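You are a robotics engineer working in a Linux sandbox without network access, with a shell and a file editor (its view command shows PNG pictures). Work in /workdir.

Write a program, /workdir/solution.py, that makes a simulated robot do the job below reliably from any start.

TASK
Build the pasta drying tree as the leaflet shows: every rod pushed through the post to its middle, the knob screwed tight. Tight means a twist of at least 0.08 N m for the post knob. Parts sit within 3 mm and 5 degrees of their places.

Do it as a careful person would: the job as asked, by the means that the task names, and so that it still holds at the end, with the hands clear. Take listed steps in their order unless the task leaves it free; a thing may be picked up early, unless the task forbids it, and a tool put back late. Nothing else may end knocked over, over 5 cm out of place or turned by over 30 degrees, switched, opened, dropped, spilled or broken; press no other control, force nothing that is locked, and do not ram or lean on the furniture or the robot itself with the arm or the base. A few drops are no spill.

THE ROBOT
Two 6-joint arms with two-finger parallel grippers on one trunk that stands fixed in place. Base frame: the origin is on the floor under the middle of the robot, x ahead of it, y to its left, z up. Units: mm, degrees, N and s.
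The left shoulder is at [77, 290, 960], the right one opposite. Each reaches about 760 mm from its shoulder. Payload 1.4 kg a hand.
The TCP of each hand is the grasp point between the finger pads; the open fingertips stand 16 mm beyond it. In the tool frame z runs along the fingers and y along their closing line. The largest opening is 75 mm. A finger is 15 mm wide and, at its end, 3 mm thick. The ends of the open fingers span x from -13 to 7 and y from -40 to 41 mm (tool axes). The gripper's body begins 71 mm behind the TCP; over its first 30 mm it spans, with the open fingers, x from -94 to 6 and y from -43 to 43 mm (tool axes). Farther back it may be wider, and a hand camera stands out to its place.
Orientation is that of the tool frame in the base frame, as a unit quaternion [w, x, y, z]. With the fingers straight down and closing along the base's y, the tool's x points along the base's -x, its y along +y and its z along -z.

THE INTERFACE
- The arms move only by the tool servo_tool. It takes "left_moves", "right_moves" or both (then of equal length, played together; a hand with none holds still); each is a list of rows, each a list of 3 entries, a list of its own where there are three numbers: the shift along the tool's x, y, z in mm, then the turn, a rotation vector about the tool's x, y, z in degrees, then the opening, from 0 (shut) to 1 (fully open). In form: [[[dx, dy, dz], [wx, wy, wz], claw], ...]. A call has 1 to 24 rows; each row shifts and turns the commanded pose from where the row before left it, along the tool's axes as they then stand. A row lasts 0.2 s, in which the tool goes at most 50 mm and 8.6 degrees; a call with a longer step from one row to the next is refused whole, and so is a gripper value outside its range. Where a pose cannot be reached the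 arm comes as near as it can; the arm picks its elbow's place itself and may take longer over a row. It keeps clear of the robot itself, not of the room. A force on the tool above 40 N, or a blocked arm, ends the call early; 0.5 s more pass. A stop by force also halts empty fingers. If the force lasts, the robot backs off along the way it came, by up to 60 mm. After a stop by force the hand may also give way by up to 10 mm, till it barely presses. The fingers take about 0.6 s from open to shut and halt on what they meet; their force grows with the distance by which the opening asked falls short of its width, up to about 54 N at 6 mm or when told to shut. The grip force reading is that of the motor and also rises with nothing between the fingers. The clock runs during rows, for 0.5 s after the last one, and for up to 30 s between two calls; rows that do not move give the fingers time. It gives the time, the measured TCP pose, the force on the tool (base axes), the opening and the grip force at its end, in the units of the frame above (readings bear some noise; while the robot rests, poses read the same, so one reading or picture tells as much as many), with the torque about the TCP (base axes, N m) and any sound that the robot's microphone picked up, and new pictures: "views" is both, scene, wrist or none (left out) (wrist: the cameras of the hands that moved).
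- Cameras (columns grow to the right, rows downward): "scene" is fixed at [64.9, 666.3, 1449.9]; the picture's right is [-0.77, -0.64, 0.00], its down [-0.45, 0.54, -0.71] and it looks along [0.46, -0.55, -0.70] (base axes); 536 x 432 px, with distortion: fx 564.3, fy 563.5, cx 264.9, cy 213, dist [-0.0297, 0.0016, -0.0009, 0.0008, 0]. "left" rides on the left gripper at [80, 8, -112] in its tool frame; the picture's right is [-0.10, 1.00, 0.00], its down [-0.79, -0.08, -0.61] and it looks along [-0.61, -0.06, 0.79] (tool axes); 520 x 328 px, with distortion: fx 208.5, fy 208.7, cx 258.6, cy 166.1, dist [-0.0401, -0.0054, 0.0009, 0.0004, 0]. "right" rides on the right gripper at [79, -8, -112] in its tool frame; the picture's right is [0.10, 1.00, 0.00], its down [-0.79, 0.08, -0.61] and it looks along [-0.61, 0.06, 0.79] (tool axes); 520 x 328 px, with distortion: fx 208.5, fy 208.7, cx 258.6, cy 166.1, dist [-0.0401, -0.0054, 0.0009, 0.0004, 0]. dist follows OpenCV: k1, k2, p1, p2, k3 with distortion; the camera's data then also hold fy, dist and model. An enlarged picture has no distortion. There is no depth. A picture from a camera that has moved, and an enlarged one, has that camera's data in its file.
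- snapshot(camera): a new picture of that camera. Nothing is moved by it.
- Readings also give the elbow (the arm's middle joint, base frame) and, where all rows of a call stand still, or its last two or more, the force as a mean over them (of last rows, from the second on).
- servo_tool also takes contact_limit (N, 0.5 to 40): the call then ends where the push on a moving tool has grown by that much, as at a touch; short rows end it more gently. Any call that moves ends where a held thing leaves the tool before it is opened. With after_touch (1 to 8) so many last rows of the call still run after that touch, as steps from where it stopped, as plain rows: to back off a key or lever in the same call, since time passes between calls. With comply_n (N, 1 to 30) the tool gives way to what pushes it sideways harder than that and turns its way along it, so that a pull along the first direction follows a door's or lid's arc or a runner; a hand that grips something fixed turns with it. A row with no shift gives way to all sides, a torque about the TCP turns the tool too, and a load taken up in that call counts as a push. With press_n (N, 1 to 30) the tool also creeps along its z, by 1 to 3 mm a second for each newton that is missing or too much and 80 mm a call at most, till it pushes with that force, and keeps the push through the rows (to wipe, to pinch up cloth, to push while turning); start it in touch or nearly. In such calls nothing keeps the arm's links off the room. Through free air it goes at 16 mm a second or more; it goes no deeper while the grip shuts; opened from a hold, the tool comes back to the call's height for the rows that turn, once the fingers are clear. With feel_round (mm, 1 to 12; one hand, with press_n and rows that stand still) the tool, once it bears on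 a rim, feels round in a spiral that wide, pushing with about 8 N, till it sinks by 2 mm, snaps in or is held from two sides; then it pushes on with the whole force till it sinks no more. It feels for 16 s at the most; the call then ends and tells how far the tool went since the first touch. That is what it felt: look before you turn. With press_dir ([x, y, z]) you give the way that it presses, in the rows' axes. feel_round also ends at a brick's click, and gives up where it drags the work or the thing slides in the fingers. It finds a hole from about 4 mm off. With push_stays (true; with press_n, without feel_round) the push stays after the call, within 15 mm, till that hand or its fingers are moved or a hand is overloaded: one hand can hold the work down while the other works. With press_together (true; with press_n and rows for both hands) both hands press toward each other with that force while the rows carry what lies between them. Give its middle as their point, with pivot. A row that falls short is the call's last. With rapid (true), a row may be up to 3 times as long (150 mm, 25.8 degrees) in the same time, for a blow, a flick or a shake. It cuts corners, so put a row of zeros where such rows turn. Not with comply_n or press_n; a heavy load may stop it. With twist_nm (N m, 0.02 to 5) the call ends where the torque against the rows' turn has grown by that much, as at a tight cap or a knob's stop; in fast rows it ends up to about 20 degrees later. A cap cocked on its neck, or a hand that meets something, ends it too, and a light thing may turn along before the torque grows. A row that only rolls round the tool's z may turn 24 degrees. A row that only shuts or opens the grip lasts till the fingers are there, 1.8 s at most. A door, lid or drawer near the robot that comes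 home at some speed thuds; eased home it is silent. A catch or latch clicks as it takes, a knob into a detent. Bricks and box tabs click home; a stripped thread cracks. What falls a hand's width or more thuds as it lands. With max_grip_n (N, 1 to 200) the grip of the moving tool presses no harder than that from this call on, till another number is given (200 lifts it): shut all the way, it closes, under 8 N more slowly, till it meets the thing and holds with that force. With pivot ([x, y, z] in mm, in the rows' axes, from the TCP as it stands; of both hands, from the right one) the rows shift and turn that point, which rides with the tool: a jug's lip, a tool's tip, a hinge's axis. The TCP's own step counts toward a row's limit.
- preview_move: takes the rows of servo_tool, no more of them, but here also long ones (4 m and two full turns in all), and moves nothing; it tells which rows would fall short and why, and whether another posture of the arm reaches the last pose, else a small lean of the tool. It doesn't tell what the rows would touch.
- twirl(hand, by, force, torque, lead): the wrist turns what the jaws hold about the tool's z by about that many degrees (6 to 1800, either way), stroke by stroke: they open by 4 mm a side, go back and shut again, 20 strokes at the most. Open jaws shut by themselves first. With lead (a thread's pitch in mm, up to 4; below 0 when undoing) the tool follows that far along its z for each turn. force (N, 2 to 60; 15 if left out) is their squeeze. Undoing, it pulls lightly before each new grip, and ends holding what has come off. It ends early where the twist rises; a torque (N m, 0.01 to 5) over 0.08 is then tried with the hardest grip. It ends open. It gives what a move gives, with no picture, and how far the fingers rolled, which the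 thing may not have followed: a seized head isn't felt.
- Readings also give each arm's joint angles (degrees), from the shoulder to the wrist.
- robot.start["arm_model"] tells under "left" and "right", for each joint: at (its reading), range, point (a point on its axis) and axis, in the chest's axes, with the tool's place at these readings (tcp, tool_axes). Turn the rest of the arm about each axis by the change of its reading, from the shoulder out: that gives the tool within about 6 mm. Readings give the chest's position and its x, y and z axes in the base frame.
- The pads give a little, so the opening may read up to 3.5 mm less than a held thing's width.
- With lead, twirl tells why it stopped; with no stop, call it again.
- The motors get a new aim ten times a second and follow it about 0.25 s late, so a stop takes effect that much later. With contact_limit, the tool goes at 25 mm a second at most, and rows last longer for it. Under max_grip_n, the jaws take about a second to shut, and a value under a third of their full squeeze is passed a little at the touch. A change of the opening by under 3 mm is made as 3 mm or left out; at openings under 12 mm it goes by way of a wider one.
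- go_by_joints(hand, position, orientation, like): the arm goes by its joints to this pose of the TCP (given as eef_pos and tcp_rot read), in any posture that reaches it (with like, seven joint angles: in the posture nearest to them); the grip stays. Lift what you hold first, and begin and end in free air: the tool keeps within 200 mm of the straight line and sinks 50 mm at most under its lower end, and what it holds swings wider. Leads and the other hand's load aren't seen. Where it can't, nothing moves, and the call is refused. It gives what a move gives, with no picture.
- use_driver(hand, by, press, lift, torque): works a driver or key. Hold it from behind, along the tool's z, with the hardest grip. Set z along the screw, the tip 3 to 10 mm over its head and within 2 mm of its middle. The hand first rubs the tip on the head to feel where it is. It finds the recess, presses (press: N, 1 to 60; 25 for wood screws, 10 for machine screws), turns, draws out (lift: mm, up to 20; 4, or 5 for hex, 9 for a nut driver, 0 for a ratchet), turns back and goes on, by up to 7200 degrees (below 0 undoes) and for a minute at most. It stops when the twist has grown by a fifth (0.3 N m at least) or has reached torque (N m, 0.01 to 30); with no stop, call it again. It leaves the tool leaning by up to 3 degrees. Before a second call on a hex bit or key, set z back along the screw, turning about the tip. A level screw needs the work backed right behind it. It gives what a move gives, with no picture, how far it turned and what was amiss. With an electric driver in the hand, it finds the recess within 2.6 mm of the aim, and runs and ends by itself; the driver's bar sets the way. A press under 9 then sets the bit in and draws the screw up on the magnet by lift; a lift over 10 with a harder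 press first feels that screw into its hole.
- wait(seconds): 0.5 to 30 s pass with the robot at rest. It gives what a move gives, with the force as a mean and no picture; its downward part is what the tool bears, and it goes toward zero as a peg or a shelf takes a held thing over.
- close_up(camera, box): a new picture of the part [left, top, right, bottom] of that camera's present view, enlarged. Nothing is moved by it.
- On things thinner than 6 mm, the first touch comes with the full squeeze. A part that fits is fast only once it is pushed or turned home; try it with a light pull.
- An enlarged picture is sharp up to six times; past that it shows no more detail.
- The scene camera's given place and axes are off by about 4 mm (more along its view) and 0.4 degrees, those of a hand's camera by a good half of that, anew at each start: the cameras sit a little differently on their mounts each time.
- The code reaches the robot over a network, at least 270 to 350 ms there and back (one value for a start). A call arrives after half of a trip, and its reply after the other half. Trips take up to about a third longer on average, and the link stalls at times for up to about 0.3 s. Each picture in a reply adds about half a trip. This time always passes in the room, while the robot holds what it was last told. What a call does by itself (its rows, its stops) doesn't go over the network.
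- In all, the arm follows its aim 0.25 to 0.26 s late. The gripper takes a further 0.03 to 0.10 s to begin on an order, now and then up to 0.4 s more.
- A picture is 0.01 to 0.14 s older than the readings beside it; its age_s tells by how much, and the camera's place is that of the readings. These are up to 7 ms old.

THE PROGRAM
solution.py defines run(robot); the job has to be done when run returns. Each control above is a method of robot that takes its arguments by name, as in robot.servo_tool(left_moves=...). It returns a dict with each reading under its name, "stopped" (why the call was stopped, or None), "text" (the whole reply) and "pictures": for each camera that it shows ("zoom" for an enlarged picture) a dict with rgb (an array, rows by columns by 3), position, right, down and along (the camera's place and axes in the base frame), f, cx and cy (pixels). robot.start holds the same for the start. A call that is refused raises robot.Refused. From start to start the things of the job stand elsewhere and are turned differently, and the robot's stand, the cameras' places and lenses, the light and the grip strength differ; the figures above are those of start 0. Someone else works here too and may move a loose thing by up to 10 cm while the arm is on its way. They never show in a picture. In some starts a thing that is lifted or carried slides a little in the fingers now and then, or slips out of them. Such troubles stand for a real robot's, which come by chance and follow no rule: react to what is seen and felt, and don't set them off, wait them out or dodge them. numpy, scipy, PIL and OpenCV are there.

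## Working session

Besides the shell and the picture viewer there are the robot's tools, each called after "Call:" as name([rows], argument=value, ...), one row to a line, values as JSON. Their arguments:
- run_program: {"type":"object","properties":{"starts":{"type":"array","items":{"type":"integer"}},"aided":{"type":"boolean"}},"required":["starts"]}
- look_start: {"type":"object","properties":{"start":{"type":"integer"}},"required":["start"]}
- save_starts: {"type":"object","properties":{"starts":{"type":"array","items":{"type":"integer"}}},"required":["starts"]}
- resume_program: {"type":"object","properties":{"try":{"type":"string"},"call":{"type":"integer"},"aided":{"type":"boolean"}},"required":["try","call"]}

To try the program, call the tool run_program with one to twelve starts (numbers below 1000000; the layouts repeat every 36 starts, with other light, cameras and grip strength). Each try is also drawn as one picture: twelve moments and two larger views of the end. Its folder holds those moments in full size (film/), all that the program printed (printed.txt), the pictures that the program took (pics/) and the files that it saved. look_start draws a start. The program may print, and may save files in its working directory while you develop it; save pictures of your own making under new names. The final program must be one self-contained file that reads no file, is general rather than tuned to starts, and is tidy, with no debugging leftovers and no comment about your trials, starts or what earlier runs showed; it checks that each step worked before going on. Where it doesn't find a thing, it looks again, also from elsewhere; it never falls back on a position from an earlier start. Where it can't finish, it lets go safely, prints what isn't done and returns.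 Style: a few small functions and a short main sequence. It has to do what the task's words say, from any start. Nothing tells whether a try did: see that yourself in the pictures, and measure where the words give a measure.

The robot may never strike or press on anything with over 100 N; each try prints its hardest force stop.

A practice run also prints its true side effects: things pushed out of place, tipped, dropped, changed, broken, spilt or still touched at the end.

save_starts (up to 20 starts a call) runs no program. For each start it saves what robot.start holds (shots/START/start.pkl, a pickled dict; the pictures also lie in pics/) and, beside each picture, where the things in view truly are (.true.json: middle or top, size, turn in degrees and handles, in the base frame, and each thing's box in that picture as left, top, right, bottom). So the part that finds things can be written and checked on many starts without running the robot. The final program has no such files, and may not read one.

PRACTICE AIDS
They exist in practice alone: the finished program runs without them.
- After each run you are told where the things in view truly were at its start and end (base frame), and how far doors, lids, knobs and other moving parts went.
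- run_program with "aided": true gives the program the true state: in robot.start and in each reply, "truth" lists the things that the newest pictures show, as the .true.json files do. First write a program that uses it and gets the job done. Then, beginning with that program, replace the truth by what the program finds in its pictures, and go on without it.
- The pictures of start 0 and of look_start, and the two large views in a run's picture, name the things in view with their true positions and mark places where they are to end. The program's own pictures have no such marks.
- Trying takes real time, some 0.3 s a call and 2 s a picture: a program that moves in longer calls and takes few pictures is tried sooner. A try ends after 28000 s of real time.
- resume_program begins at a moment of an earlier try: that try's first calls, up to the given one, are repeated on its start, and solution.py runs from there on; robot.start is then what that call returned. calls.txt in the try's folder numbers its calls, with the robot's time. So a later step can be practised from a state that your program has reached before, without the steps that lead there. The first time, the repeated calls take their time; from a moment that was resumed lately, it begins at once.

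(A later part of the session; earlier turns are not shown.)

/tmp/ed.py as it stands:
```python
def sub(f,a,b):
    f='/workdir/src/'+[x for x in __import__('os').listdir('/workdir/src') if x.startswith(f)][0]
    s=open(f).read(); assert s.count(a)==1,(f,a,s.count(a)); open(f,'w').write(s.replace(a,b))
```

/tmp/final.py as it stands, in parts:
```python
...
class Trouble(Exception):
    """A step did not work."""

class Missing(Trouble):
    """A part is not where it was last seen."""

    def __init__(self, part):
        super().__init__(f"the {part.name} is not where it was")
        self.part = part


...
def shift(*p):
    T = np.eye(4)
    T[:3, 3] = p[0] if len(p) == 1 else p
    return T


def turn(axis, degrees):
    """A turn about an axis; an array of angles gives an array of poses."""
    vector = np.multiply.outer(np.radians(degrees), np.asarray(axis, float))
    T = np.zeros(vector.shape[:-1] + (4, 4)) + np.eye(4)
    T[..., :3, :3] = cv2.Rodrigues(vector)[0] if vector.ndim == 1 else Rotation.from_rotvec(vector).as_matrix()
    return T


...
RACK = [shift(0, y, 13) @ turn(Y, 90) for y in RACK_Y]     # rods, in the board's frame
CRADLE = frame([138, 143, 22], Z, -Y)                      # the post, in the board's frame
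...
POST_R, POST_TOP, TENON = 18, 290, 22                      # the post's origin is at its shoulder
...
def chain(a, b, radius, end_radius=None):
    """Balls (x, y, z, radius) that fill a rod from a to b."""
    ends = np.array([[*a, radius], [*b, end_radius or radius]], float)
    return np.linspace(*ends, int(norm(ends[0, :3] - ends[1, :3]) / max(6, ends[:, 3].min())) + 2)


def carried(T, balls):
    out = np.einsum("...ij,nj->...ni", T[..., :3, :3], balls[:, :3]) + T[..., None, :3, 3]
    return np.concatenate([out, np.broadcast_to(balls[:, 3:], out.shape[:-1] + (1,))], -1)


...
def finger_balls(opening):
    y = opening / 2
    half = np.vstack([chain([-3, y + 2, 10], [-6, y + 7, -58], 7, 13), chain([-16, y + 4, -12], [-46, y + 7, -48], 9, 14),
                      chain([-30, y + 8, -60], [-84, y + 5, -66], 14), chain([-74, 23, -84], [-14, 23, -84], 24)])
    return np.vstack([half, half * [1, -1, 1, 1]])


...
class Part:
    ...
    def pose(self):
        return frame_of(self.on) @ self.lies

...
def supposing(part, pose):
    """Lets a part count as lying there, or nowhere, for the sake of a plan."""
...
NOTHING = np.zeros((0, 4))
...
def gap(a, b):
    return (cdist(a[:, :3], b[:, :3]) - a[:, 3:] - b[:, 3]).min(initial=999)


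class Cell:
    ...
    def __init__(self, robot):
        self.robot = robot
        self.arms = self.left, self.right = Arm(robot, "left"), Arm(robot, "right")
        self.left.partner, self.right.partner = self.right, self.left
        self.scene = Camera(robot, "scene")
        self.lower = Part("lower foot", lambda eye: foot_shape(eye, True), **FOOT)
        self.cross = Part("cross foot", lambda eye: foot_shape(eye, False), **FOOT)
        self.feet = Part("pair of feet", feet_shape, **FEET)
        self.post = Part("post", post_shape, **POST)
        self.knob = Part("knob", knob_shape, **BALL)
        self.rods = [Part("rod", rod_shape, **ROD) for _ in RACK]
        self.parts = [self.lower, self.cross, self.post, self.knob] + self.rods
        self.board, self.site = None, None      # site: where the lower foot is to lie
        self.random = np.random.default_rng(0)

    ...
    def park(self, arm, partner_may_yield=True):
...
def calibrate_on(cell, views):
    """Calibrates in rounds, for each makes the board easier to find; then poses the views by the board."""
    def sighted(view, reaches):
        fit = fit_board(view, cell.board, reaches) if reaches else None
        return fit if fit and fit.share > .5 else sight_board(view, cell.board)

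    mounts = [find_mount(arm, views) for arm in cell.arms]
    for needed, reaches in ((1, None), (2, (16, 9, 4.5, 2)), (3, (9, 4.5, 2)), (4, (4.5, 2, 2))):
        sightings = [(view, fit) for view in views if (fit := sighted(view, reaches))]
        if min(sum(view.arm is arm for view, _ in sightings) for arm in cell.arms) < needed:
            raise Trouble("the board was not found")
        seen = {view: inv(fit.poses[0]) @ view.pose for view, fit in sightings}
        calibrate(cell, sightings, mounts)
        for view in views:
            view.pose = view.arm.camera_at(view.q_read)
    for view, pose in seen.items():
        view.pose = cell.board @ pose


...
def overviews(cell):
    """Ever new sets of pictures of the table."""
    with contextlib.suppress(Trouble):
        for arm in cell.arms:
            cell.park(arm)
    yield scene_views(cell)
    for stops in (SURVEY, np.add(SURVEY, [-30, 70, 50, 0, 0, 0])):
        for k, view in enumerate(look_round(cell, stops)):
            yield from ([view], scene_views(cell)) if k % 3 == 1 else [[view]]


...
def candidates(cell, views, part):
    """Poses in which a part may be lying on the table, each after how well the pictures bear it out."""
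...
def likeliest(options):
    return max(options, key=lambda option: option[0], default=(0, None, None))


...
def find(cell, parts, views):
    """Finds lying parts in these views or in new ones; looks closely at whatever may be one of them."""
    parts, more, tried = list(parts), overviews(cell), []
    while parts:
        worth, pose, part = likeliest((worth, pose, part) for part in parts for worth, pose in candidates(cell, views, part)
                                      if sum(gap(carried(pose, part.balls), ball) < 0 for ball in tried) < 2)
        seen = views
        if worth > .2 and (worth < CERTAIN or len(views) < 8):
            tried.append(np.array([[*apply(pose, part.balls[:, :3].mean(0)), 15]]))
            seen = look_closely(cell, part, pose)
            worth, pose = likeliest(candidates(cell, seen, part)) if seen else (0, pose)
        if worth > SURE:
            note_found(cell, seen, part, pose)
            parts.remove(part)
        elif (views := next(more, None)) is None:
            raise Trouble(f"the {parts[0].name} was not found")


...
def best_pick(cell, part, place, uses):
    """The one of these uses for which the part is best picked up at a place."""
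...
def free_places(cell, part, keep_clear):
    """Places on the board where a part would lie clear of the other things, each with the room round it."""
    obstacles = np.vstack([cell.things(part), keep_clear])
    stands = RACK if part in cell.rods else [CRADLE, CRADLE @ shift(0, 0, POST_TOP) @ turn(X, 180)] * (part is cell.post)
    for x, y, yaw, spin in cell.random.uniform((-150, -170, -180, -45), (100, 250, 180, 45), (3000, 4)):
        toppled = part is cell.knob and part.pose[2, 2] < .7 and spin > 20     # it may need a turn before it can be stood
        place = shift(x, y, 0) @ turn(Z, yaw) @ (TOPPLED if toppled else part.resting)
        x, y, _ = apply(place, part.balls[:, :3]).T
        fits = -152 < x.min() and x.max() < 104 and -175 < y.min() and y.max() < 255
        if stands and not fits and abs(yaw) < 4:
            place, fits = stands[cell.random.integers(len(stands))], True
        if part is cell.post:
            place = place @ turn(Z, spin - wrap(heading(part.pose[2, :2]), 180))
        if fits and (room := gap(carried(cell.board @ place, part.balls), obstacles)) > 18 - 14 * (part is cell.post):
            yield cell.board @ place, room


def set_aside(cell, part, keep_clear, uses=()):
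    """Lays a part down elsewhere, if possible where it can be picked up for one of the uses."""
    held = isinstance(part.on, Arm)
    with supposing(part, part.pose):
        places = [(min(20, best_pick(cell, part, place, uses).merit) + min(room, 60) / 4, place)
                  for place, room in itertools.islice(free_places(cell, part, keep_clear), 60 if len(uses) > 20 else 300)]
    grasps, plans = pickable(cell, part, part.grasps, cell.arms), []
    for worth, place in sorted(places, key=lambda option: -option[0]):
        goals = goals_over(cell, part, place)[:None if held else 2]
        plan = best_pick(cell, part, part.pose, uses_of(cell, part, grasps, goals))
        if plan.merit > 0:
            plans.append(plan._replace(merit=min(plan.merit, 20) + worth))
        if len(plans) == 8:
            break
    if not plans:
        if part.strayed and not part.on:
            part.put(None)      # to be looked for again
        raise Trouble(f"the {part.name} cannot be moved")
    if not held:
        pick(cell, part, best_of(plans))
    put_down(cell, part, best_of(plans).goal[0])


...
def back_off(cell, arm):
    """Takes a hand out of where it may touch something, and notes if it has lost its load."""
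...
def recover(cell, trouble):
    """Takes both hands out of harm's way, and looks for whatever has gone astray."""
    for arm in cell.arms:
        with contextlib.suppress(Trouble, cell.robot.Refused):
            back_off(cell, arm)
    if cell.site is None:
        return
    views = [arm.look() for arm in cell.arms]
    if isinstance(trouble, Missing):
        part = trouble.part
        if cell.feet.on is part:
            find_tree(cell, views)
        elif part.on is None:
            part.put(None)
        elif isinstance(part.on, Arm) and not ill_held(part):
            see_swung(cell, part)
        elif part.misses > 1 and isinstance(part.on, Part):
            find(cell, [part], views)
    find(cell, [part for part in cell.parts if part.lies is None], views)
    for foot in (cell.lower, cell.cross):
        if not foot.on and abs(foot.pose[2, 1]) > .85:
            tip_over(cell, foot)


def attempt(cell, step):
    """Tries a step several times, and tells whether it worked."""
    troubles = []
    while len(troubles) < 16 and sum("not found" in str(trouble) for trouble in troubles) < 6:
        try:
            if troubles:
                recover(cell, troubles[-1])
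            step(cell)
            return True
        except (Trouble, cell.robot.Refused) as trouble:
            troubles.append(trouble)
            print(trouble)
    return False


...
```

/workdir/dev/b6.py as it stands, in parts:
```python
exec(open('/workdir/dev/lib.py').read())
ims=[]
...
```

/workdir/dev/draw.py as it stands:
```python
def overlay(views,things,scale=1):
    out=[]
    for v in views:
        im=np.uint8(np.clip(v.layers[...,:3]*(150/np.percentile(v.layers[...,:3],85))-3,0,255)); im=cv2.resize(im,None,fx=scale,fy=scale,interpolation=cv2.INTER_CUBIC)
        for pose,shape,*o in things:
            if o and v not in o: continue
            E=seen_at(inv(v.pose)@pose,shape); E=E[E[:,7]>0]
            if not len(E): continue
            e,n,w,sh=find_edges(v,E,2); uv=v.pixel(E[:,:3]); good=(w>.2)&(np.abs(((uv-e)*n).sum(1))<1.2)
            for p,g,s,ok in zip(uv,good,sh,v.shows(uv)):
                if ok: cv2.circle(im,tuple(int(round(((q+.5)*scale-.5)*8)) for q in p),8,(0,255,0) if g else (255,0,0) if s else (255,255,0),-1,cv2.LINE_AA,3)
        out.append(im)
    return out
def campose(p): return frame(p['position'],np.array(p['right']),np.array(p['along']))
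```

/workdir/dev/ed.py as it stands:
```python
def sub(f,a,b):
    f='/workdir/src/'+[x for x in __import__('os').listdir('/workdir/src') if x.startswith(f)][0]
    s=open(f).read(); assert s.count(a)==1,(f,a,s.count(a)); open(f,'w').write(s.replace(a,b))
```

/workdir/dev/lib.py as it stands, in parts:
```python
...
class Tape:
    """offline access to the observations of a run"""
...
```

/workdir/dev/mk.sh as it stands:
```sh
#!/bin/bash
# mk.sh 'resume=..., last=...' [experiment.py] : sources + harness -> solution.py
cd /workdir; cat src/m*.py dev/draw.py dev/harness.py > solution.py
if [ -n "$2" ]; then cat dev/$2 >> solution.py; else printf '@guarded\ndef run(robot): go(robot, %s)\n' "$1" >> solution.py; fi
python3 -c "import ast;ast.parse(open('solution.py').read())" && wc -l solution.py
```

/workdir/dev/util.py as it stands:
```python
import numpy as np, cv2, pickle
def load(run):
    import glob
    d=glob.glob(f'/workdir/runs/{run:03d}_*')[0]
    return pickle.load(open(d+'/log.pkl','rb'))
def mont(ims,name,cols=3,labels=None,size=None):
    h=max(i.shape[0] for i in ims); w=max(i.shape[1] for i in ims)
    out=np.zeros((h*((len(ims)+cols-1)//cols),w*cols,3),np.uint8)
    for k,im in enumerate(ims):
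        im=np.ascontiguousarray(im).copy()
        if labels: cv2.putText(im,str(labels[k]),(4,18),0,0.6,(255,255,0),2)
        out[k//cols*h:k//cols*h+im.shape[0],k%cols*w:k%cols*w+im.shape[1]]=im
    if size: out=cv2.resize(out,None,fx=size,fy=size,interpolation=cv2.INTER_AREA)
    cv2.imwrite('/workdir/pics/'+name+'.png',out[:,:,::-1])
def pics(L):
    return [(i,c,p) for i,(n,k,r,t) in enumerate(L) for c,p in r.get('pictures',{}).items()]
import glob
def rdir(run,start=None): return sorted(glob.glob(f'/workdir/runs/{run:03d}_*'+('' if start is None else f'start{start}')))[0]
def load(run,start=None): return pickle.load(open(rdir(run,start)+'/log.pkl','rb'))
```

```bash
cd /workdir; grep -l CRASH runs/03[5-9]*/log.txt runs/04*/log.txt; cat > /tmp/e.py <<'E'
exec(open('/workdir/dev/ed.py').read())
sub('m3','''    half = np.vstack([chain([-3, y + 2, 10], [-6, y + 7, -58], 7, 13), chain([-16, y + 4, -12], [-46, y + 7, -48], 9, 14),
                      chain([-30, y + 8, -60], [-84, y + 5, -66], 14), chain([-74, 23, -84], [-14, 23, -84], 24)])
''','''    half = np.vstack([chain([-3, y + 2, 10], [-6, y + 7, -58], 7, 13),
                      chain([-16, y + 4, -12], [-46, y + 7, -48], 9, 14),
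                      chain([-30, y + 8, -60], [-84, y + 5, -66], 14), chain([-74, 23, -84], [-14, 23, -84], 24)])
''')
sub('m4','''        worth, pose, part = likeliest((worth, pose, part) for part in parts for worth, pose in candidates(cell, views, part)
                                      if sum(gap(carried(pose, part.balls), ball) < 0 for ball in tried) < 2)
''','''        worth, pose, part = likeliest(
            (worth, pose, part) for part in parts for worth, pose in candidates(cell, views, part)
            if sum(gap(carried(pose, part.balls), ball) < 0 for ball in tried) < 2)
''')
sub('m4','''            raise Trouble(f"the {parts[0].name} was not found")''','''            raise Lost(f"the {parts[0].name} was not found")''')
sub('m4','''            raise Trouble("the board was not found")''','''            raise Lost("the board was not found")''')
sub('m1','''class Missing(Trouble):''','''class Lost(Trouble):
    """A search came to nothing."""


class Missing(Trouble):''')
sub('m6','''    stands = RACK if part in cell.rods else [CRADLE, CRADLE @ shift(0, 0, POST_TOP) @ turn(X, 180)] * (part is cell.post)
    for x, y, yaw, spin in cell.random.uniform((-150, -170, -180, -45), (100, 250, 180, 45), (3000, 4)):
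        toppled = part is cell.knob and part.pose[2, 2] < .7 and spin > 20     # it may need a turn before it can be stood
''','''    cradled = [CRADLE, CRADLE @ shift(0, 0, POST_TOP) @ turn(X, 180)]
    stands = cradled if part is cell.post else RACK if part in cell.rods else []
    for x, y, yaw, spin in cell.random.uniform((-150, -170, -180, -45), (100, 250, 180, 45), (3000, 4)):
        toppled = part is cell.knob and part.pose[2, 2] < .7 and spin > 20     # it may have to be turned first
''')
sub('m6','''    with supposing(part, part.pose):
        places = [(min(20, best_pick(cell, part, place, uses).merit) + min(room, 60) / 4, place)
                  for place, room in itertools.islice(free_places(cell, part, keep_clear), 60 if len(uses) > 20 else 300)]
''','''    with supposing(part, part.pose):
        free = itertools.islice(free_places(cell, part, keep_clear), 60 if len(uses) > 20 else 300)
        places = [(min(20, best_pick(cell, part, at, uses).merit) + min(room, 60) / 4, at) for at, room in free]
''')
sub('m7','''sum("not found" in str(trouble) for trouble in troubles) < 6:''','''sum(isinstance(trouble, Lost) for trouble in troubles) < 6:''')
sub('m7','''        except (Trouble, cell.robot.Refused) as trouble:''','''        except cell.troubles as trouble:''')
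sub('m7','''        with contextlib.suppress(Trouble, cell.robot.Refused):
            back_off(cell, arm)
''','''        with contextlib.suppress(*cell.troubles):
            back_off(cell, arm)
''')
sub('m7','''    for arm in cell.arms:
        with contextlib.suppress(Trouble, cell.robot.Refused):
            if arm.holds:
                set_aside(cell, arm.holds, NOTHING)
            cell.park(arm)
''','''    for arm in 2 * cell.arms:
        with contextlib.suppress(*cell.troubles):
            back_off(cell, arm)
            if arm.holds:
                set_aside(cell, arm.holds, NOTHING)
            cell.park(arm)
''')
sub('m4','''        self.robot = robot
        self.arms =''','''        self.troubles = Trouble, robot.Refused, ValueError      # the last: a fit or a pose that has no solution
        self.arms =''')
E
python3 /tmp/e.py; grep -n "cell.robot\|self.robot" src/m[4-7]*; python3 dev/build.py /tmp/final.py | grep -v "np.log"; sed -n 1,125p src/m2_vision.py
```

```text
2352 lines
unused local fingers_shape eye
undefined []


# ---------------------------------------------------------------- pictures

class View:
    """A picture, its camera's pose, and soft maps of the colours that matter."""

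    def __init__(self, picture, pose, balance, zoom=1):
        self.pose, self.zoom = pose, zoom
        self.focal = np.array([picture["f"], picture.get("fy", picture["f"])])
        self.centre = np.array([picture["cx"], picture["cy"]])
        self.dist = picture.get("dist", np.zeros(5))
        self.size = np.array(picture["rgb"].shape[1::-1])
        rgb = cv2.GaussianBlur(np.float32(picture["rgb"] * balance), (0, 0), .7) + 3
        robot = cv2.morphologyEx(np.float32(classes(rgb)[..., 3]), cv2.MORPH_OPEN, np.ones((5, 5)))
        self.layers = np.dstack([rgb, robot])

    def pixel(self, local):
        """Pixels of points given in the camera's frame."""
        x, y = (local[..., i] / np.maximum(local[..., 2], 1e-3) for i in (0, 1))
        k1, k2, p1, p2 = self.dist[:4]
        r = np.minimum(x * x + y * y, 3.2)
        g = 1 + k1 * r + k2 * r * r
        return np.stack([x * g + 2 * p1 * x * y + p2 * (r + 2 * x * x),
                         y * g + p1 * (r + 2 * y * y) + 2 * p2 * x * y], -1) * self.focal + self.centre

    def project(self, points):
        return self.pixel(apply(inv(self.pose), points))

    def shows(self, uv):
        return ((uv > 2) & (uv < self.size - 3)).all(-1)

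    def box(self, local):
        """The part of the picture, in its own proportions, that holds these points of the camera's frame."""
        uv = np.clip(self.pixel(local), 0, self.size)
        half = self.size * np.clip((np.ptp(uv, axis=0) / self.size).max() + .04, 1 / 6, .98) / 2
        middle = np.clip((uv.min(0) + uv.max(0)) / 2, half, self.size - half)
        return np.r_[middle - half, middle + half].round(1).tolist()

    def without(self, balls):
        """The same view with these balls painted over, as if the robot hid them."""
        view, local = copy.copy(self), apply(inv(self.pose), balls[:, :3])
        view.layers, ahead = self.layers.copy(), local[:, 2] > .5 * norm(local, axis=1)
        radii = balls[ahead, 3] * self.focal[0] / local[ahead, 2] + 1.5
        for uv, radius in zip(self.pixel(local[ahead]).round().astype(int), radii):
            cv2.circle(view.layers, uv.tolist(), int(radius), (40, 40, 40, 1), -1)
        return view

    def sample(self, uv):
        flat = np.float32(np.clip(uv, -9, 999)).reshape(len(uv), -1, 2)
        return cv2.remap(self.layers, flat, None, cv2.INTER_LINEAR,
                         borderMode=cv2.BORDER_REPLICATE).reshape(uv.shape[:-1] + (4,))

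    def colours(self, points):
        """Blue, wood and pale at these places; all zero where a place is hidden or out of view."""
        uv = self.project(points)
        return classes(self.sample(uv)[..., :3])[..., :3] * self.shows(uv)[..., None]


def camera_pose(picture):
    return frame(picture["position"], picture["right"], np.array(picture["along"]))


class Camera:
    """One of the robot's cameras."""

    def __init__(self, robot, name):
        picture = robot.start["pictures"][name]
        self.robot, self.name, self.balance = robot, name, white_balance(picture["rgb"])
        self.first = View(picture, camera_pose(picture), self.balance)

    def view(self, pose, at=None):
        """A picture taken where the camera has this pose; enlarged to just these points, if any are given."""
        if at is None:
            picture = self.robot.snapshot(camera=self.name)["pictures"][self.name]
        else:
            box = self.first.box(apply(inv(pose), at))
            picture = self.robot.close_up(camera=self.name, box=box)["pictures"]["zoom"]
        return View(picture, pose, self.balance, picture["f"] / self.first.focal[0])


def classes(rgb):
    """How far each colour is that of the board, dark wood, pale wood and the robot."""
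    warm, red = np.log(rgb[..., 0] / rgb[..., 2]), np.log(rgb[..., 0] / rgb[..., 1])
    blue, wood = ramp(-red, .12, .19), ramp(red, .19, .26)
    grey = (1 - blue) * ramp(-warm, -.12, -.02) * ramp(-rgb.mean(-1), -125, -105)
    return np.stack([blue, wood, ramp(warm, .12, .27) * (1 - wood), grey], -1)


def white_balance(rgb):
    """Gains that give the board, the bluest large thing in the picture, its own colour."""
    c = cv2.blur(np.float32(rgb), (5, 5)).reshape(-1, 3) + 3
    c = c[c.mean(1) > 45]
    red = np.log(c[:, 0] / c[:, 1])
    board = np.median(c[red < np.percentile(red, 1) + .06], 0)
    return np.exp([-.24, 0, .18]) * board[1] / board


def common_shift(score, steps, normal, reach):
    """How far across itself each point of an outline moves when the whole is shifted onto the most edges."""
    ticks = np.linspace(-1.2 * reach, 1.2 * reach, 25)
    shifts = grid(ticks, ticks)
    votes = cv2.GaussianBlur(np.float32(np.minimum(score, 4)), (0, 1), max(1, reach / 8))
    index = np.clip(normal @ shifts.T - steps[0], 0, len(steps) - 1).round().astype(int)
    total = np.take_along_axis(votes, index, 1).sum(0) * np.exp(-.15 * (shifts ** 2).sum(1) / reach ** 2)
    return normal @ shifts[total.argmax()]


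GAMMA_BIAS = .3    # pixels by which a blurred edge seems to lie on its dark side


def find_edges(view, outline, reach):
    """For each outline point: the likeliest edge across it, the normal, a weight, and if it shows."""
    uv = view.pixel(outline[:, :3])
    tangent = unit(view.pixel(outline[:, :3] + .1 * outline[:, 3:6]) - uv)
    normal = tangent[:, ::-1] * [-1, 1]
    steps = np.arange(-int(1.4 * reach) - 4, int(1.4 * reach) + 5.)
    across = uv[:, None] + steps[:, None] * normal[:, None]
    c = sum(view.sample(across + k * tangent[:, None]) for k in (-1.5, 0, 1.5)) / 3
    c, grey = c[..., :3], c[..., 3]
    slope, steps = norm(c[:, 4:-2] - c[:, 2:-4], axis=2), steps[3:-3]
    warm, red, light = np.log([c[..., 0] / c[..., 2], c[..., 0] / c[..., 1], c.mean(2)])
    inner, outer = warm[:, 1:-5], warm[:, 5:-1]
    darker, paler, clear = light[:, 5:-1] - light[:, 1:-5], red[:, 5:-1] - red[:, 1:-5], 1 - grey[:, 6:]
    likely = np.choose(outline[:, 6:7].astype(int), [
```

```bash
cd /workdir; bash dev/mk.sh ''; rm -rf old/src_049; cp -r src old/src_049
```

```text
2536 solution.py
```

Call:
run_program(starts=[108,110,112,113,115,118,119,121,122,123,125,127], aided=true)

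```text
start 108: the program ran to its end; ended at 2678 s after 1634 calls; force stops 0; side effects: none; picture: runs/049_start108/film.png
truly, at the start (base frame, mm): lower foot middle [411.0, 28.0, 764.0], turned 4.0 degrees; cross foot middle [450.0, 241.0, 764.0], turned 10.0 degrees; drilled post middle [622.0, 46.0, 774.0], turned -138.0 degrees; drying rod middle [488.0, 398.0, 765.0], turned -1.0 degrees; drying rod middle [487.0, 358.0, 765.0], turned -1.0 degrees; drying rod middle [487.0, 318.0, 765.0], turned -1.0 degrees; drying rod middle [482.0, -152.0, 765.0], turned -1.0 degrees; drying rod middle [481.0, -192.0, 765.0], turned -1.0 degrees; drying rod middle [481.0, -232.0, 765.0], turned -1.0 degrees; drying rod middle [480.0, -272.0, 765.0], turned -1.0 degrees; drying rod middle [480.0, -312.0, 765.0], turned -1.0 degrees; post knob middle [397.0, -80.0, 771.0], turned 164.0 degrees; dowel board middle [484.0, 43.0, 757.0], turned -91.0 degrees
truly, at the end (base frame, mm): lower foot middle [411.0, 19.0, 764.0], turned -43.0 degrees; cross foot middle [411.0, 19.0, 764.0], turned -133.0 degrees; drilled post middle [411.0, 19.0, 916.0], turned -45.0 degrees; drying rod middle [411.0, 19.0, 985.0], turned -22.0 degrees; drying rod middle [411.0, 19.0, 1025.0], turned -157.0 degrees; drying rod middle [411.0, 19.0, 925.0], turned -136.0 degrees; drying rod middle [411.0, 19.0, 905.0], turned -45.0 degrees; drying rod middle [410.0, 19.0, 945.0], turned 0.0 degrees; drying rod middle [411.0, 20.0, 965.0], turned -90.0 degrees; drying rod middle [411.0, 20.0, 1045.0], turned -67.0 degrees; drying rod middle [412.0, 20.0, 1005.0], turned -112.0 degrees; post knob middle [411.0, 19.0, 1085.0], turned -129.0 degrees; dowel board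 middle [484.0, 43.0, 757.0], turned -91.0 degrees

start 110: the program ran to its end; ended at 2452 s after 1514 calls; force stops 0; side effects: none; picture: runs/049_start110/film.png
truly, at the start (base frame, mm): lower foot middle [357.0, 51.0, 764.0], turned -123.0 degrees; cross foot middle [362.0, 211.0, 764.0], turned 175.0 degrees; drilled post middle [572.0, 18.0, 774.0], turned -136.0 degrees; drying rod middle [431.0, 366.0, 765.0], turned 1.0 degrees; drying rod middle [431.0, 326.0, 765.0], turned 1.0 degrees; drying rod middle [432.0, 286.0, 765.0], turned 1.0 degrees; drying rod middle [437.0, -184.0, 765.0], turned 1.0 degrees; drying rod middle [437.0, -224.0, 765.0], turned 1.0 degrees; drying rod middle [437.0, -264.0, 765.0], turned 1.0 degrees; drying rod middle [438.0, -304.0, 765.0], turned 1.0 degrees; drying rod middle [438.0, -344.0, 765.0], turned 1.0 degrees; post knob middle [451.0, -106.0, 771.0], turned -86.0 degrees; dowel board middle [434.0, 11.0, 757.0], turned -89.0 degrees
truly, at the end (base frame, mm): lower foot middle [394.0, -3.0, 764.0], turned -147.0 degrees; cross foot middle [394.0, -3.0, 764.0], turned 123.0 degrees; drilled post middle [394.0, -3.0, 916.0], turned -148.0 degrees; drying rod middle [395.0, -4.0, 1005.0], turned -36.0 degrees; drying rod middle [394.0, -3.0, 1045.0], turned 9.0 degrees; drying rod middle [394.0, -3.0, 965.0], turned -13.0 degrees; drying rod middle [394.0, -3.0, 905.0], turned 32.0 degrees; drying rod middle [394.0, -3.0, 925.0], turned -58.0 degrees; drying rod middle [395.0, -2.0, 985.0], turned -126.0 degrees; drying rod middle [395.0, -2.0, 945.0], turned 76.0 degrees; drying rod middle [394.0, -2.0, 1025.0], turned -80.0 degrees; post knob middle [394.0, -3.0, 1085.0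], turned -24.0 degrees; dowel board middle [434.0, 11.0, 757.0], turned -89.0 degrees

start 112: the program ran to its end; ended at 3698 s after 2417 calls; force stops 0; side effects: none; picture: runs/049_start112/film.png
truly, at the start (base frame, mm): lower foot middle [532.0, -47.0, 764.0], turned 106.0 degrees; cross foot middle [458.0, 103.0, 764.0], turned -178.0 degrees; drilled post middle [622.0, -14.0, 774.0], turned -138.0 degrees; drying rod middle [486.0, 337.0, 765.0], turned 0.0 degrees; drying rod middle [485.0, 297.0, 765.0], turned 0.0 degrees; drying rod middle [485.0, 257.0, 765.0], turned 0.0 degrees; drying rod middle [483.0, -213.0, 765.0], turned 0.0 degrees; drying rod middle [483.0, -253.0, 765.0], turned 0.0 degrees; drying rod middle [483.0, -293.0, 765.0], turned 0.0 degrees; drying rod middle [482.0, -333.0, 765.0], turned 0.0 degrees; drying rod middle [482.0, -373.0, 765.0], turned 0.0 degrees; post knob middle [301.0, -122.0, 759.0], turned -26.0 degrees; dowel board middle [484.0, -18.0, 757.0], turned -90.0 degrees
truly, at the end (base frame, mm): lower foot middle [401.0, 12.0, 764.0], turned 120.0 degrees; cross foot middle [401.0, 12.0, 764.0], turned -150.0 degrees; drilled post middle [401.0, 12.0, 916.0], turned -61.0 degrees; drying rod middle [401.0, 11.0, 965.0], turned -106.0 degrees; drying rod middle [401.0, 12.0, 925.0], turned 30.0 degrees; drying rod middle [400.0, 11.0, 1005.0], turned 51.0 degrees; drying rod middle [401.0, 14.0, 905.0], turned -61.0 degrees; drying rod middle [402.0, 11.0, 985.0], turned -39.0 degrees; drying rod middle [401.0, 12.0, 945.0], turned -16.0 degrees; drying rod middle [401.0, 12.0, 1025.0], turned 7.0 degrees; drying rod middle [401.0, 11.0, 1045.0], turned -84.0 degrees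; post knob middle [401.0, 12.0, 1085.0], turned -86.0 degrees
the left arm was stopped: stopped in row 6 (left hand): the held thing left the tool; the commanded pose is now the measured one
the left arm was stopped: stopped in row 8 (left hand): the held thing left the tool; the commanded pose is now the measured one
the rod has swung in the hand
the rod is not at its middle
the rod is not at its middle

start 113: the program ran to its end; ended at 2646 s after 1630 calls; force stops 0; side effects: none; picture: runs/049_start113/film.png
truly, at the start (base frame, mm): lower foot middle [377.0, 68.0, 764.0], turned -10.0 degrees; cross foot middle [387.0, 173.0, 764.0], turned -167.0 degrees; drilled post middle [570.0, -3.0, 774.0], turned -137.0 degrees; drying rod middle [430.0, 346.0, 765.0], turned 0.0 degrees; drying rod middle [430.0, 306.0, 765.0], turned 0.0 degrees; drying rod middle [430.0, 266.0, 765.0], turned 0.0 degrees; drying rod middle [433.0, -204.0, 765.0], turned 0.0 degrees; drying rod middle [433.0, -244.0, 765.0], turned 0.0 degrees; drying rod middle [433.0, -284.0, 765.0], turned 0.0 degrees; drying rod middle [433.0, -324.0, 765.0], turned 0.0 degrees; drying rod middle [434.0, -364.0, 765.0], turned 0.0 degrees; post knob middle [288.0, -158.0, 771.0], turned 71.0 degrees; dowel board middle [432.0, -9.0, 757.0], turned -90.0 degrees
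truly, at the end (base frame, mm): lower foot middle [391.0, -2.0, 764.0], turned 121.0 degrees; cross foot middle [391.0, -2.0, 764.0], turned -149.0 degrees; drilled post middle [391.0, -2.0, 916.0], turned -60.0 degrees; drying rod middle [391.0, -1.0, 965.0], turned 75.0 degrees; drying rod middle [391.0, -1.0, 1005.0], turned 53.0 degrees; drying rod middle [391.0, -2.0, 905.0], turned -61.0 degrees; drying rod middle [392.0, -1.0, 925.0], turned 29.0 degrees; drying rod middle [392.0, -2.0, 945.0], turned -16.0 degrees; drying rod middle [391.0, -1.0, 985.0], turned -38.0 degrees; drying rod middle [391.0, -2.0, 1025.0], turned 6.0 degrees; drying rod middle [391.0, -2.0, 1045.0], turned -83.0 degrees; post knob middle [391.0, -2.0, 1085.0], turned -14.0 degrees; apple middle [198.0, 704.0, 827.0], turned -160.0 degrees; dowel board middle [432.0, -9.0, 757.0], turned -90.0 degrees; mandarin middle [189.0, 729.0, 878.0], turned 160.0 degrees
the knob is not where it was

start 115: the program ran to its end; ended at 2873 s after 1748 calls; force stops 0; side effects: none; picture: runs/049_start115/film.png
truly, at the start (base frame, mm): lower foot middle [343.0, -114.0, 764.0], turned -90.0 degrees; cross foot middle [343.0, 91.0, 764.0], turned 0.0 degrees; drilled post middle [511.0, -109.0, 774.0], turned -137.0 degrees; drying rod middle [374.0, 241.0, 765.0], turned 0.0 degrees; drying rod middle [374.0, 201.0, 765.0], turned 0.0 degrees; drying rod middle [374.0, 161.0, 765.0], turned 0.0 degrees; drying rod middle [372.0, -309.0, 765.0], turned 0.0 degrees; drying rod middle [372.0, -349.0, 765.0], turned 0.0 degrees; drying rod middle [372.0, -389.0, 765.0], turned 0.0 degrees; drying rod middle [372.0, -429.0, 765.0], turned 0.0 degrees; drying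 rod middle [372.0, -469.0, 765.0], turned 0.0 degrees; post knob middle [420.0, -145.0, 771.0], turned 65.0 degrees; dowel board middle [373.0, -114.0, 757.0], turned -90.0 degrees; drying tree leaflet middle [678.0, 73.0, 873.0], turned -88.0 degrees
truly, at the end (base frame, mm): lower foot middle [364.0, 22.0, 764.0], turned 121.0 degrees; cross foot middle [364.0, 22.0, 764.0], turned 31.0 degrees; drilled post middle [364.0, 22.0, 916.0], turned -60.0 degrees; drying rod middle [363.0, 22.0, 985.0], turned -37.0 degrees; drying rod middle [364.0, 22.0, 945.0], turned -15.0 degrees; drying rod middle [363.0, 23.0, 905.0], turned -60.0 degrees; drying rod middle [363.0, 22.0, 965.0], turned -106.0 degrees; drying rod middle [363.0, 22.0, 925.0], turned -150.0 degrees; drying rod middle [363.0, 21.0, 1005.0], turned -128.0 degrees; drying rod middle [362.0, 22.0, 1025.0], turned -172.0 degrees; drying rod middle [364.0, 20.0, 1045.0], turned -83.0 degrees; post knob middle [364.0, 22.0, 1085.0], turned -118.0 degrees; dowel board middle [373.0, -114.0, 757.0], turned -90.0 degrees
the cross foot is not where it was

start 118: the program ran to its end; ended at 2549 s after 1642 calls; force stops 0; side effects: none; picture: runs/049_start118/film.png
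truly, at the start (base frame, mm): lower foot middle [300.0, 63.0, 764.0], turned -179.0 degrees; cross foot middle [341.0, 245.0, 764.0], turned 0.0 degrees; drilled post middle [510.0, 47.0, 774.0], turned -137.0 degrees; drying rod middle [369.0, 395.0, 765.0], turned 0.0 degrees; drying rod middle [370.0, 355.0, 765.0], turned 0.0 degrees; drying rod middle [370.0, 315.0, 765.0], turned 0.0 degrees; drying rod middle [374.0, -155.0, 765.0], turned 0.0 degrees; drying rod middle [374.0, -195.0, 765.0], turned 0.0 degrees; drying rod middle [374.0, -235.0, 765.0], turned 0.0 degrees; drying rod middle [375.0, -275.0, 765.0], turned 0.0 degrees; drying rod middle [375.0, -315.0, 765.0], turned 0.0 degrees; post knob middle [266.0, -43.0, 771.0], turned -46.0 degrees; dowel board middle [372.0, 40.0, 757.0], turned -90.0 degrees; drying tree leaflet middle [701.0, 127.0, 873.0], turned -89.0 degrees
truly, at the end (base frame, mm): lower foot middle [362.0, 14.0, 764.0], turned -50.0 degrees; cross foot middle [362.0, 14.0, 764.0], turned 40.0 degrees; drilled post middle [362.0, 14.0, 916.0], turned -51.0 degrees; drying rod middle [361.0, 13.0, 1005.0], turned 62.0 degrees; drying rod middle [362.0, 14.0, 965.0], turned 84.0 degrees; drying rod middle [361.0, 13.0, 925.0], turned 40.0 degrees; drying rod middle [362.0, 14.0, 905.0], turned -50.0 degrees; drying rod middle [362.0, 14.0, 945.0], turned -5.0 degrees; drying rod middle [362.0, 14.0, 985.0], turned -28.0 degrees; drying rod middle [363.0, 14.0, 1025.0], turned 17.0 degrees; drying rod middle [362.0, 13.0, 1045.0], turned -73.0 degrees; post knob middle [362.0, 14.0, 1085.0], turned -126.0 degrees; dowel board middle [372.0, 40.0, 757.0], turned -90.0 degrees
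the left arm was stopped: stopped in row 7 (left hand): the held thing left the tool; the commanded pose is now the measured one

start 119: the program ran to its end; ended at 3406 s after 2149 calls; force stops 0; side effects: none; picture: runs/049_start119/film.png
truly, at the start (base frame, mm): lower foot middle [402.0, -24.0, 764.0], turned -90.0 degrees; cross foot middle [329.0, 80.0, 764.0], turned 91.0 degrees; drilled post middle [570.0, -19.0, 774.0], turned -137.0 degrees; drying rod middle [432.0, 331.0, 765.0], turned 0.0 degrees; drying rod middle [432.0, 291.0, 765.0], turned 0.0 degrees; drying rod middle [432.0, 251.0, 765.0], turned 0.0 degrees; drying rod middle [432.0, -219.0, 765.0], turned 0.0 degrees; drying rod middle [432.0, -259.0, 765.0], turned 0.0 degrees; drying rod middle [432.0, -299.0, 765.0], turned 0.0 degrees; drying rod middle [432.0, -339.0, 765.0], turned 0.0 degrees; drying rod middle [432.0, -379.0, 765.0], turned 0.0 degrees; post knob middle [462.0, -143.0, 771.0], turned -104.0 degrees; dowel board middle [432.0, -24.0, 757.0], turned -90.0 degrees; drying tree leaflet middle [732.0, 185.0, 873.0], turned -86.0 degrees
truly, at the end (base frame, mm): lower foot middle [379.0, -10.0, 764.0], turned -62.0 degrees; cross foot middle [379.0, -10.0, 764.0], turned -152.0 degrees; drilled post middle [379.0, -10.0, 916.0], turned -63.0 degrees; drying rod middle [379.0, -10.0, 1005.0], turned 49.0 degrees; drying rod middle [379.0, -11.0, 965.0], turned 71.0 degrees; drying rod middle [379.0, -11.0, 905.0], turned -64.0 degrees; drying rod middle [380.0, -10.0, 925.0], turned 26.0 degrees; drying rod middle [380.0, -10.0, 945.0], turned -19.0 degrees; drying rod middle [381.0, -10.0, 1025.0], turned 3.0 degrees; drying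 rod middle [379.0, -11.0, 985.0], turned -41.0 degrees; drying rod middle [379.0, -13.0, 1045.0], turned -86.0 degrees; post knob middle [379.0, -10.0, 1085.0], turned -170.0 degrees; dowel board middle [432.0, -24.0, 757.0], turned -90.0 degrees

start 121: the program ran to its end; ended at 5346 s after 2330 calls; force stops 0; side effects: pasta rod4 on the floor; pasta rod6 on the floor; picture: runs/049_start121/film.png
truly, at the start (base frame, mm): lower foot middle [363.0, 0.0, 764.0], turned -97.0 degrees; cross foot middle [445.0, 174.0, 764.0], turned 170.0 degrees; drilled post middle [612.0, -9.0, 774.0], turned -137.0 degrees; drying rod middle [475.0, 342.0, 765.0], turned 0.0 degrees; drying rod middle [475.0, 302.0, 765.0], turned 0.0 degrees; drying rod middle [474.0, 262.0, 765.0], turned 0.0 degrees; drying rod middle [473.0, -208.0, 765.0], turned 0.0 degrees; drying rod middle [473.0, -248.0, 765.0], turned 0.0 degrees; drying rod middle [473.0, -288.0, 765.0], turned 0.0 degrees; drying rod middle [473.0, -328.0, 765.0], turned 0.0 degrees; drying rod middle [472.0, -368.0, 765.0], turned 0.0 degrees; post knob middle [545.0, -46.0, 771.0], turned 30.0 degrees; dowel board middle [474.0, -13.0, 757.0], turned -90.0 degrees
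truly, at the end (base frame, mm): lower foot middle [528.0, 78.0, 764.0], turned 164.0 degrees; cross foot middle [592.0, 161.0, 764.0], turned 143.0 degrees; drilled post middle [610.0, -53.0, 796.0], turned 142.0 degrees; drying rod middle [397.0, -72.0, 757.0], turned -14.0 degrees; drying rod middle [527.0, -25.0, 812.0], turned -52.0 degrees; drying rod middle [763.0, 16.0, 745.0], turned -94.0 degrees; drying rod middle [665.0, -83.0, 838.0], turned -37.0 degrees; drying rod middle [735.0, 764.0, 5.0], turned 164.0 degrees; drying rod middle [581.0, -3.0, 858.0], turned -69.0 degrees; drying rod middle [410.0, 741.0, 5.0], turned -1.0 degrees; drying rod middle [555.0, -129.0, 810.0], turned -59.0 degrees
the right arm was stopped: stopped in row 8 (right hand): the held thing left the tool; the commanded pose is now the measured one
the post is not where it was
the pair of feet was not found
the post is not where it was
the pair of feet was not found
the post is not where it was
the pair of feet was not found
the post is not where it was
the pair of feet was not found
the post is not where it was
the pair of feet was not found
the post is not where it was
the pair of feet was not found
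FAILED fit rod 7

start 122: the program ran to its end; ended at 2697 s after 1729 calls; force stops 0; side effects: none; picture: runs/049_start122/film.png
truly, at the start (base frame, mm): lower foot middle [313.0, 42.0, 764.0], turned -84.0 degrees; cross foot middle [349.0, 233.0, 764.0], turned 0.0 degrees; drilled post middle [517.0, 34.0, 774.0], turned -137.0 degrees; drying rod middle [378.0, 383.0, 765.0], turned 0.0 degrees; drying rod middle [378.0, 343.0, 765.0], turned 0.0 degrees; drying rod middle [378.0, 303.0, 765.0], turned 0.0 degrees; drying rod middle [380.0, -167.0, 765.0], turned 0.0 degrees; drying rod middle [380.0, -207.0, 765.0], turned 0.0 degrees; drying rod middle [380.0, -247.0, 765.0], turned 0.0 degrees; drying rod middle [380.0, -287.0, 765.0], turned 0.0 degrees; drying rod middle [381.0, -327.0, 765.0], turned 0.0 degrees; post knob middle [441.0, -73.0, 771.0], turned -120.0 degrees; dowel board middle [379.0, 28.0, 757.0], turned -90.0 degrees; drying tree leaflet middle [696.0, 246.0, 873.0], turned -86.0 degrees
truly, at the end (base frame, mm): lower foot middle [380.0, -1.0, 764.0], turned -60.0 degrees; cross foot middle [380.0, -1.0, 764.0], turned 31.0 degrees; drilled post middle [380.0, -1.0, 916.0], turned -61.0 degrees; drying rod middle [380.0, -1.0, 1005.0], turned 52.0 degrees; drying rod middle [379.0, -3.0, 965.0], turned 74.0 degrees; drying rod middle [380.0, -2.0, 925.0], turned 30.0 degrees; drying rod middle [380.0, -1.0, 905.0], turned -61.0 degrees; drying rod middle [379.0, -1.0, 945.0], turned -16.0 degrees; drying rod middle [381.0, -3.0, 985.0], turned -39.0 degrees; drying rod middle [380.0, -1.0, 1045.0], turned -84.0 degrees; drying rod middle [379.0, -1.0, 1025.0], turned 7.0 degrees; post knob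 middle [380.0, -1.0, 1085.0], turned -9.0 degrees; dowel board middle [379.0, 29.0, 757.0], turned -90.0 degrees
the rods do not stay at their middles

start 123: the program ran to its end; ended at 2815 s after 1808 calls; force stops 0; side effects: none; picture: runs/049_start123/film.png
truly, at the start (base frame, mm): lower foot middle [481.0, -51.0, 764.0], turned 113.0 degrees; cross foot middle [551.0, 428.0, 760.0], turned -179.0 degrees; drilled post middle [667.0, 22.0, 774.0], turned -136.0 degrees; drying rod middle [523.0, 369.0, 765.0], turned 1.0 degrees; drying rod middle [524.0, 329.0, 765.0], turned 1.0 degrees; drying rod middle [524.0, 289.0, 765.0], turned 1.0 degrees; drying rod middle [532.0, -181.0, 765.0], turned 1.0 degrees; drying rod middle [533.0, -221.0, 765.0], turned 1.0 degrees; drying rod middle [534.0, -261.0, 765.0], turned 1.0 degrees; drying rod middle [534.0, -301.0, 765.0], turned 1.0 degrees; drying rod middle [535.0, -341.0, 765.0], turned 1.0 degrees; post knob middle [363.0, -79.0, 771.0], turned -138.0 degrees; dowel board middle [529.0, 14.0, 757.0], turned -89.0 degrees
truly, at the end (base frame, mm): lower foot middle [449.0, 1.0, 764.0], turned 73.0 degrees; cross foot middle [449.0, 1.0, 764.0], turned -16.0 degrees; drilled post middle [449.0, 1.0, 916.0], turned -108.0 degrees; drying rod middle [449.0, 0.0, 945.0], turned -64.0 degrees; drying rod middle [449.0, 1.0, 985.0], turned -86.0 degrees; drying rod middle [450.0, 1.0, 925.0], turned 162.0 degrees; drying rod middle [449.0, 3.0, 905.0], turned -109.0 degrees; drying rod middle [448.0, 1.0, 965.0], turned -153.0 degrees; drying rod middle [449.0, 1.0, 1045.0], turned 50.0 degrees; drying rod middle [451.0, 1.0, 1005.0], turned 5.0 degrees; drying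 rod middle [450.0, 0.0, 1025.0], turned -40.0 degrees; post knob middle [449.0, 1.0, 1085.0], turned 158.0 degrees
the rod is not at its middle

start 125: the program ran to its end; ended at 2672 s after 1677 calls; force stops 0; side effects: none; picture: runs/049_start125/film.png
truly, at the start (base frame, mm): lower foot middle [432.0, 64.0, 764.0], turned 106.0 degrees; cross foot middle [312.0, 38.0, 764.0], turned -85.0 degrees; drilled post middle [575.0, -49.0, 774.0], turned -137.0 degrees; drying rod middle [439.0, 302.0, 765.0], turned 0.0 degrees; drying rod middle [439.0, 262.0, 765.0], turned 0.0 degrees; drying rod middle [439.0, 222.0, 765.0], turned 0.0 degrees; drying rod middle [436.0, -248.0, 765.0], turned 0.0 degrees; drying rod middle [436.0, -288.0, 765.0], turned 0.0 degrees; drying rod middle [436.0, -328.0, 765.0], turned 0.0 degrees; drying rod middle [435.0, -368.0, 765.0], turned 0.0 degrees; drying rod middle [435.0, -408.0, 765.0], turned 0.0 degrees; post knob middle [422.0, -203.0, 771.0], turned 127.0 degrees; dowel board middle [437.0, -53.0, 757.0], turned -90.0 degrees
truly, at the end (base frame, mm): lower foot middle [392.0, -3.0, 764.0], turned 112.0 degrees; cross foot middle [392.0, -3.0, 764.0], turned -157.0 degrees; drilled post middle [392.0, -3.0, 916.0], turned -69.0 degrees; drying rod middle [392.0, -3.0, 965.0], turned 65.0 degrees; drying rod middle [392.0, -3.0, 1005.0], turned 43.0 degrees; drying rod middle [391.0, -2.0, 905.0], turned -68.0 degrees; drying rod middle [391.0, -3.0, 925.0], turned 21.0 degrees; drying rod middle [392.0, -3.0, 945.0], turned 156.0 degrees; drying rod middle [392.0, -3.0, 985.0], turned -46.0 degrees; drying rod middle [392.0, -3.0, 1025.0], turned -1.0 degrees; drying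 rod middle [392.0, -3.0, 1045.0], turned -91.0 degrees; post knob middle [392.0, -3.0, 1085.0], turned 66.0 degrees; dowel board middle [437.0, -53.0, 757.0], turned -90.0 degrees
the post is not where it was

start 127: the program ran to its end; ended at 2820 s after 1696 calls; force stops 0; side effects: none; picture: runs/049_start127/film.png
truly, at the start (base frame, mm): lower foot middle [353.0, 13.0, 764.0], turned 114.0 degrees; cross foot middle [295.0, 174.0, 764.0], turned 1.0 degrees; drilled post middle [466.0, -23.0, 774.0], turned -136.0 degrees; drying rod middle [323.0, 325.0, 765.0], turned 1.0 degrees; drying rod middle [323.0, 285.0, 765.0], turned 1.0 degrees; drying rod middle [324.0, 245.0, 765.0], turned 1.0 degrees; drying rod middle [332.0, -225.0, 765.0], turned 1.0 degrees; drying rod middle [332.0, -265.0, 765.0], turned 1.0 degrees; drying rod middle [333.0, -305.0, 765.0], turned 1.0 degrees; drying rod middle [334.0, -345.0, 765.0], turned 1.0 degrees; drying rod middle [334.0, -385.0, 765.0], turned 1.0 degrees; post knob middle [196.0, -100.0, 771.0], turned 25.0 degrees; dowel board middle [328.0, -30.0, 757.0], turned -89.0 degrees; drying tree leaflet middle [655.0, 69.0, 873.0], turned -99.0 degrees
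truly, at the end (base frame, mm): lower foot middle [315.0, 4.0, 764.0], turned 120.0 degrees; cross foot middle [315.0, 4.0, 764.0], turned 30.0 degrees; drilled post middle [315.0, 4.0, 916.0], turned -61.0 degrees; drying rod middle [315.0, 3.0, 965.0], turned 73.0 degrees; drying rod middle [314.0, 3.0, 1005.0], turned 51.0 degrees; drying rod middle [316.0, 3.0, 905.0], turned 118.0 degrees; drying rod middle [314.0, 3.0, 925.0], turned 29.0 degrees; drying rod middle [317.0, 4.0, 1025.0], turned 7.0 degrees; drying rod middle [315.0, 4.0, 945.0], turned -16.0 degrees; drying rod middle [316.0, 3.0, 985.0], turned -39.0 degrees; drying rod middle [316.0, 3.0, 1045.0], turned -84.0 degrees; post knob middle [315.0, 4.0, 1085.0], turned -62.0 degrees; dowel board middle [328.0, -30.0, 757.0], turned -89.0 degrees
the lower foot is not where it was
```

```bash
cd /workdir; grep -E "TROUBLE|found|STEP" runs/049_start121/log.txt | cut -c1-170 | sed 's/ stopped in row.*measured one//' | sed -n 14,26p; python3 - <<'E'
exec(open('/workdir/dev/lib.py').read())
t=Tape(49,121); last=None
for k in sorted(t.calls):
    T=[x for x in (t.calls[k][2].get('truth') or []) if x['name']=='drilled post']
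    if T and k>900 and (last is None or norm(np.subtract(T[0]['centre'],last))>9): last=T[0]['centre']; print(k,t.calls[k][0],last,T[0]['tilt'])
E
```

```text
[567] === STEP 8 fit rod 4
[679] === STEP 9 fit rod 5
[787] === STEP 10 fit rod 6
[872] === STEP 11 fit rod 7
[932] TROUBLE the post is not where it was fit_rod:2081 thread_rod:1981 line_up:1734 see:1717 observe:2459 observe:1352
[1170] TROUBLE the pair of feet was not found recover:2334 find_tree:2316 find:1213
[1190] found rod [416.  -10.7 750.    7.9  89.4  -7.9] True true [413 -10 757] y-10 t112 err [ 3. -1. -7.]
[1217] TROUBLE the post is not where it was fit_rod:2081 thread_rod:1978 see:1717 observe:2459 observe:1352
[1435] TROUBLE the pair of feet was not found recover:2334 find_tree:2316 find:1213
[1452] TROUBLE the post is not where it was fit_rod:2081 thread_rod:1978 see:1717 observe:2459 observe:1352
[1669] TROUBLE the pair of feet was not found recover:2334 find_tree:2316 find:1213
[1686] TROUBLE the post is not where it was fit_rod:2081 thread_rod:1978 see:1717 observe:2459 observe:1352
[1870] TROUBLE the pair of feet was not found recover:2334 find_tree:2316 find:1213
901 preview_move [411.0, 7.0, 916.0] 0
948 servo_tool [543.0, 195.0, 919.0] 55
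951 servo_tool [533.0, 215.0, 897.0] 68
955 go_by_joints [525.0, 208.0, 901.0] 70
960 servo_tool [572.0, 177.0, 901.0] 66
963 servo_tool [615.0, 312.0, 848.0] 58
1012 servo_tool [624.0, 275.0, 849.0] 52
1018 servo_tool [636.0, 278.0, 851.0] 51
1022 servo_tool [621.0, 279.0, 845.0] 54
1044 servo_tool [675.0, 133.0, 877.0] 35
1048 servo_tool [643.0, 103.0, 866.0] 44
1053 servo_tool [653.0, 99.0, 866.0] 44
1088 servo_tool [606.0, -42.0, 793.0] 76
1094 servo_tool [597.0, -56.0, 793.0] 76
1258 servo_tool [587.0, -58.0, 799.0] 85
1302 go_by_joints [594.0, -56.0, 793.0] 77
1441 servo_tool [600.0, -116.0, 797.0] 90
1443 servo_tool [617.0, -104.0, 790.0] 78
2294 servo_tool [609.0, -50.0, 799.0] 74
```

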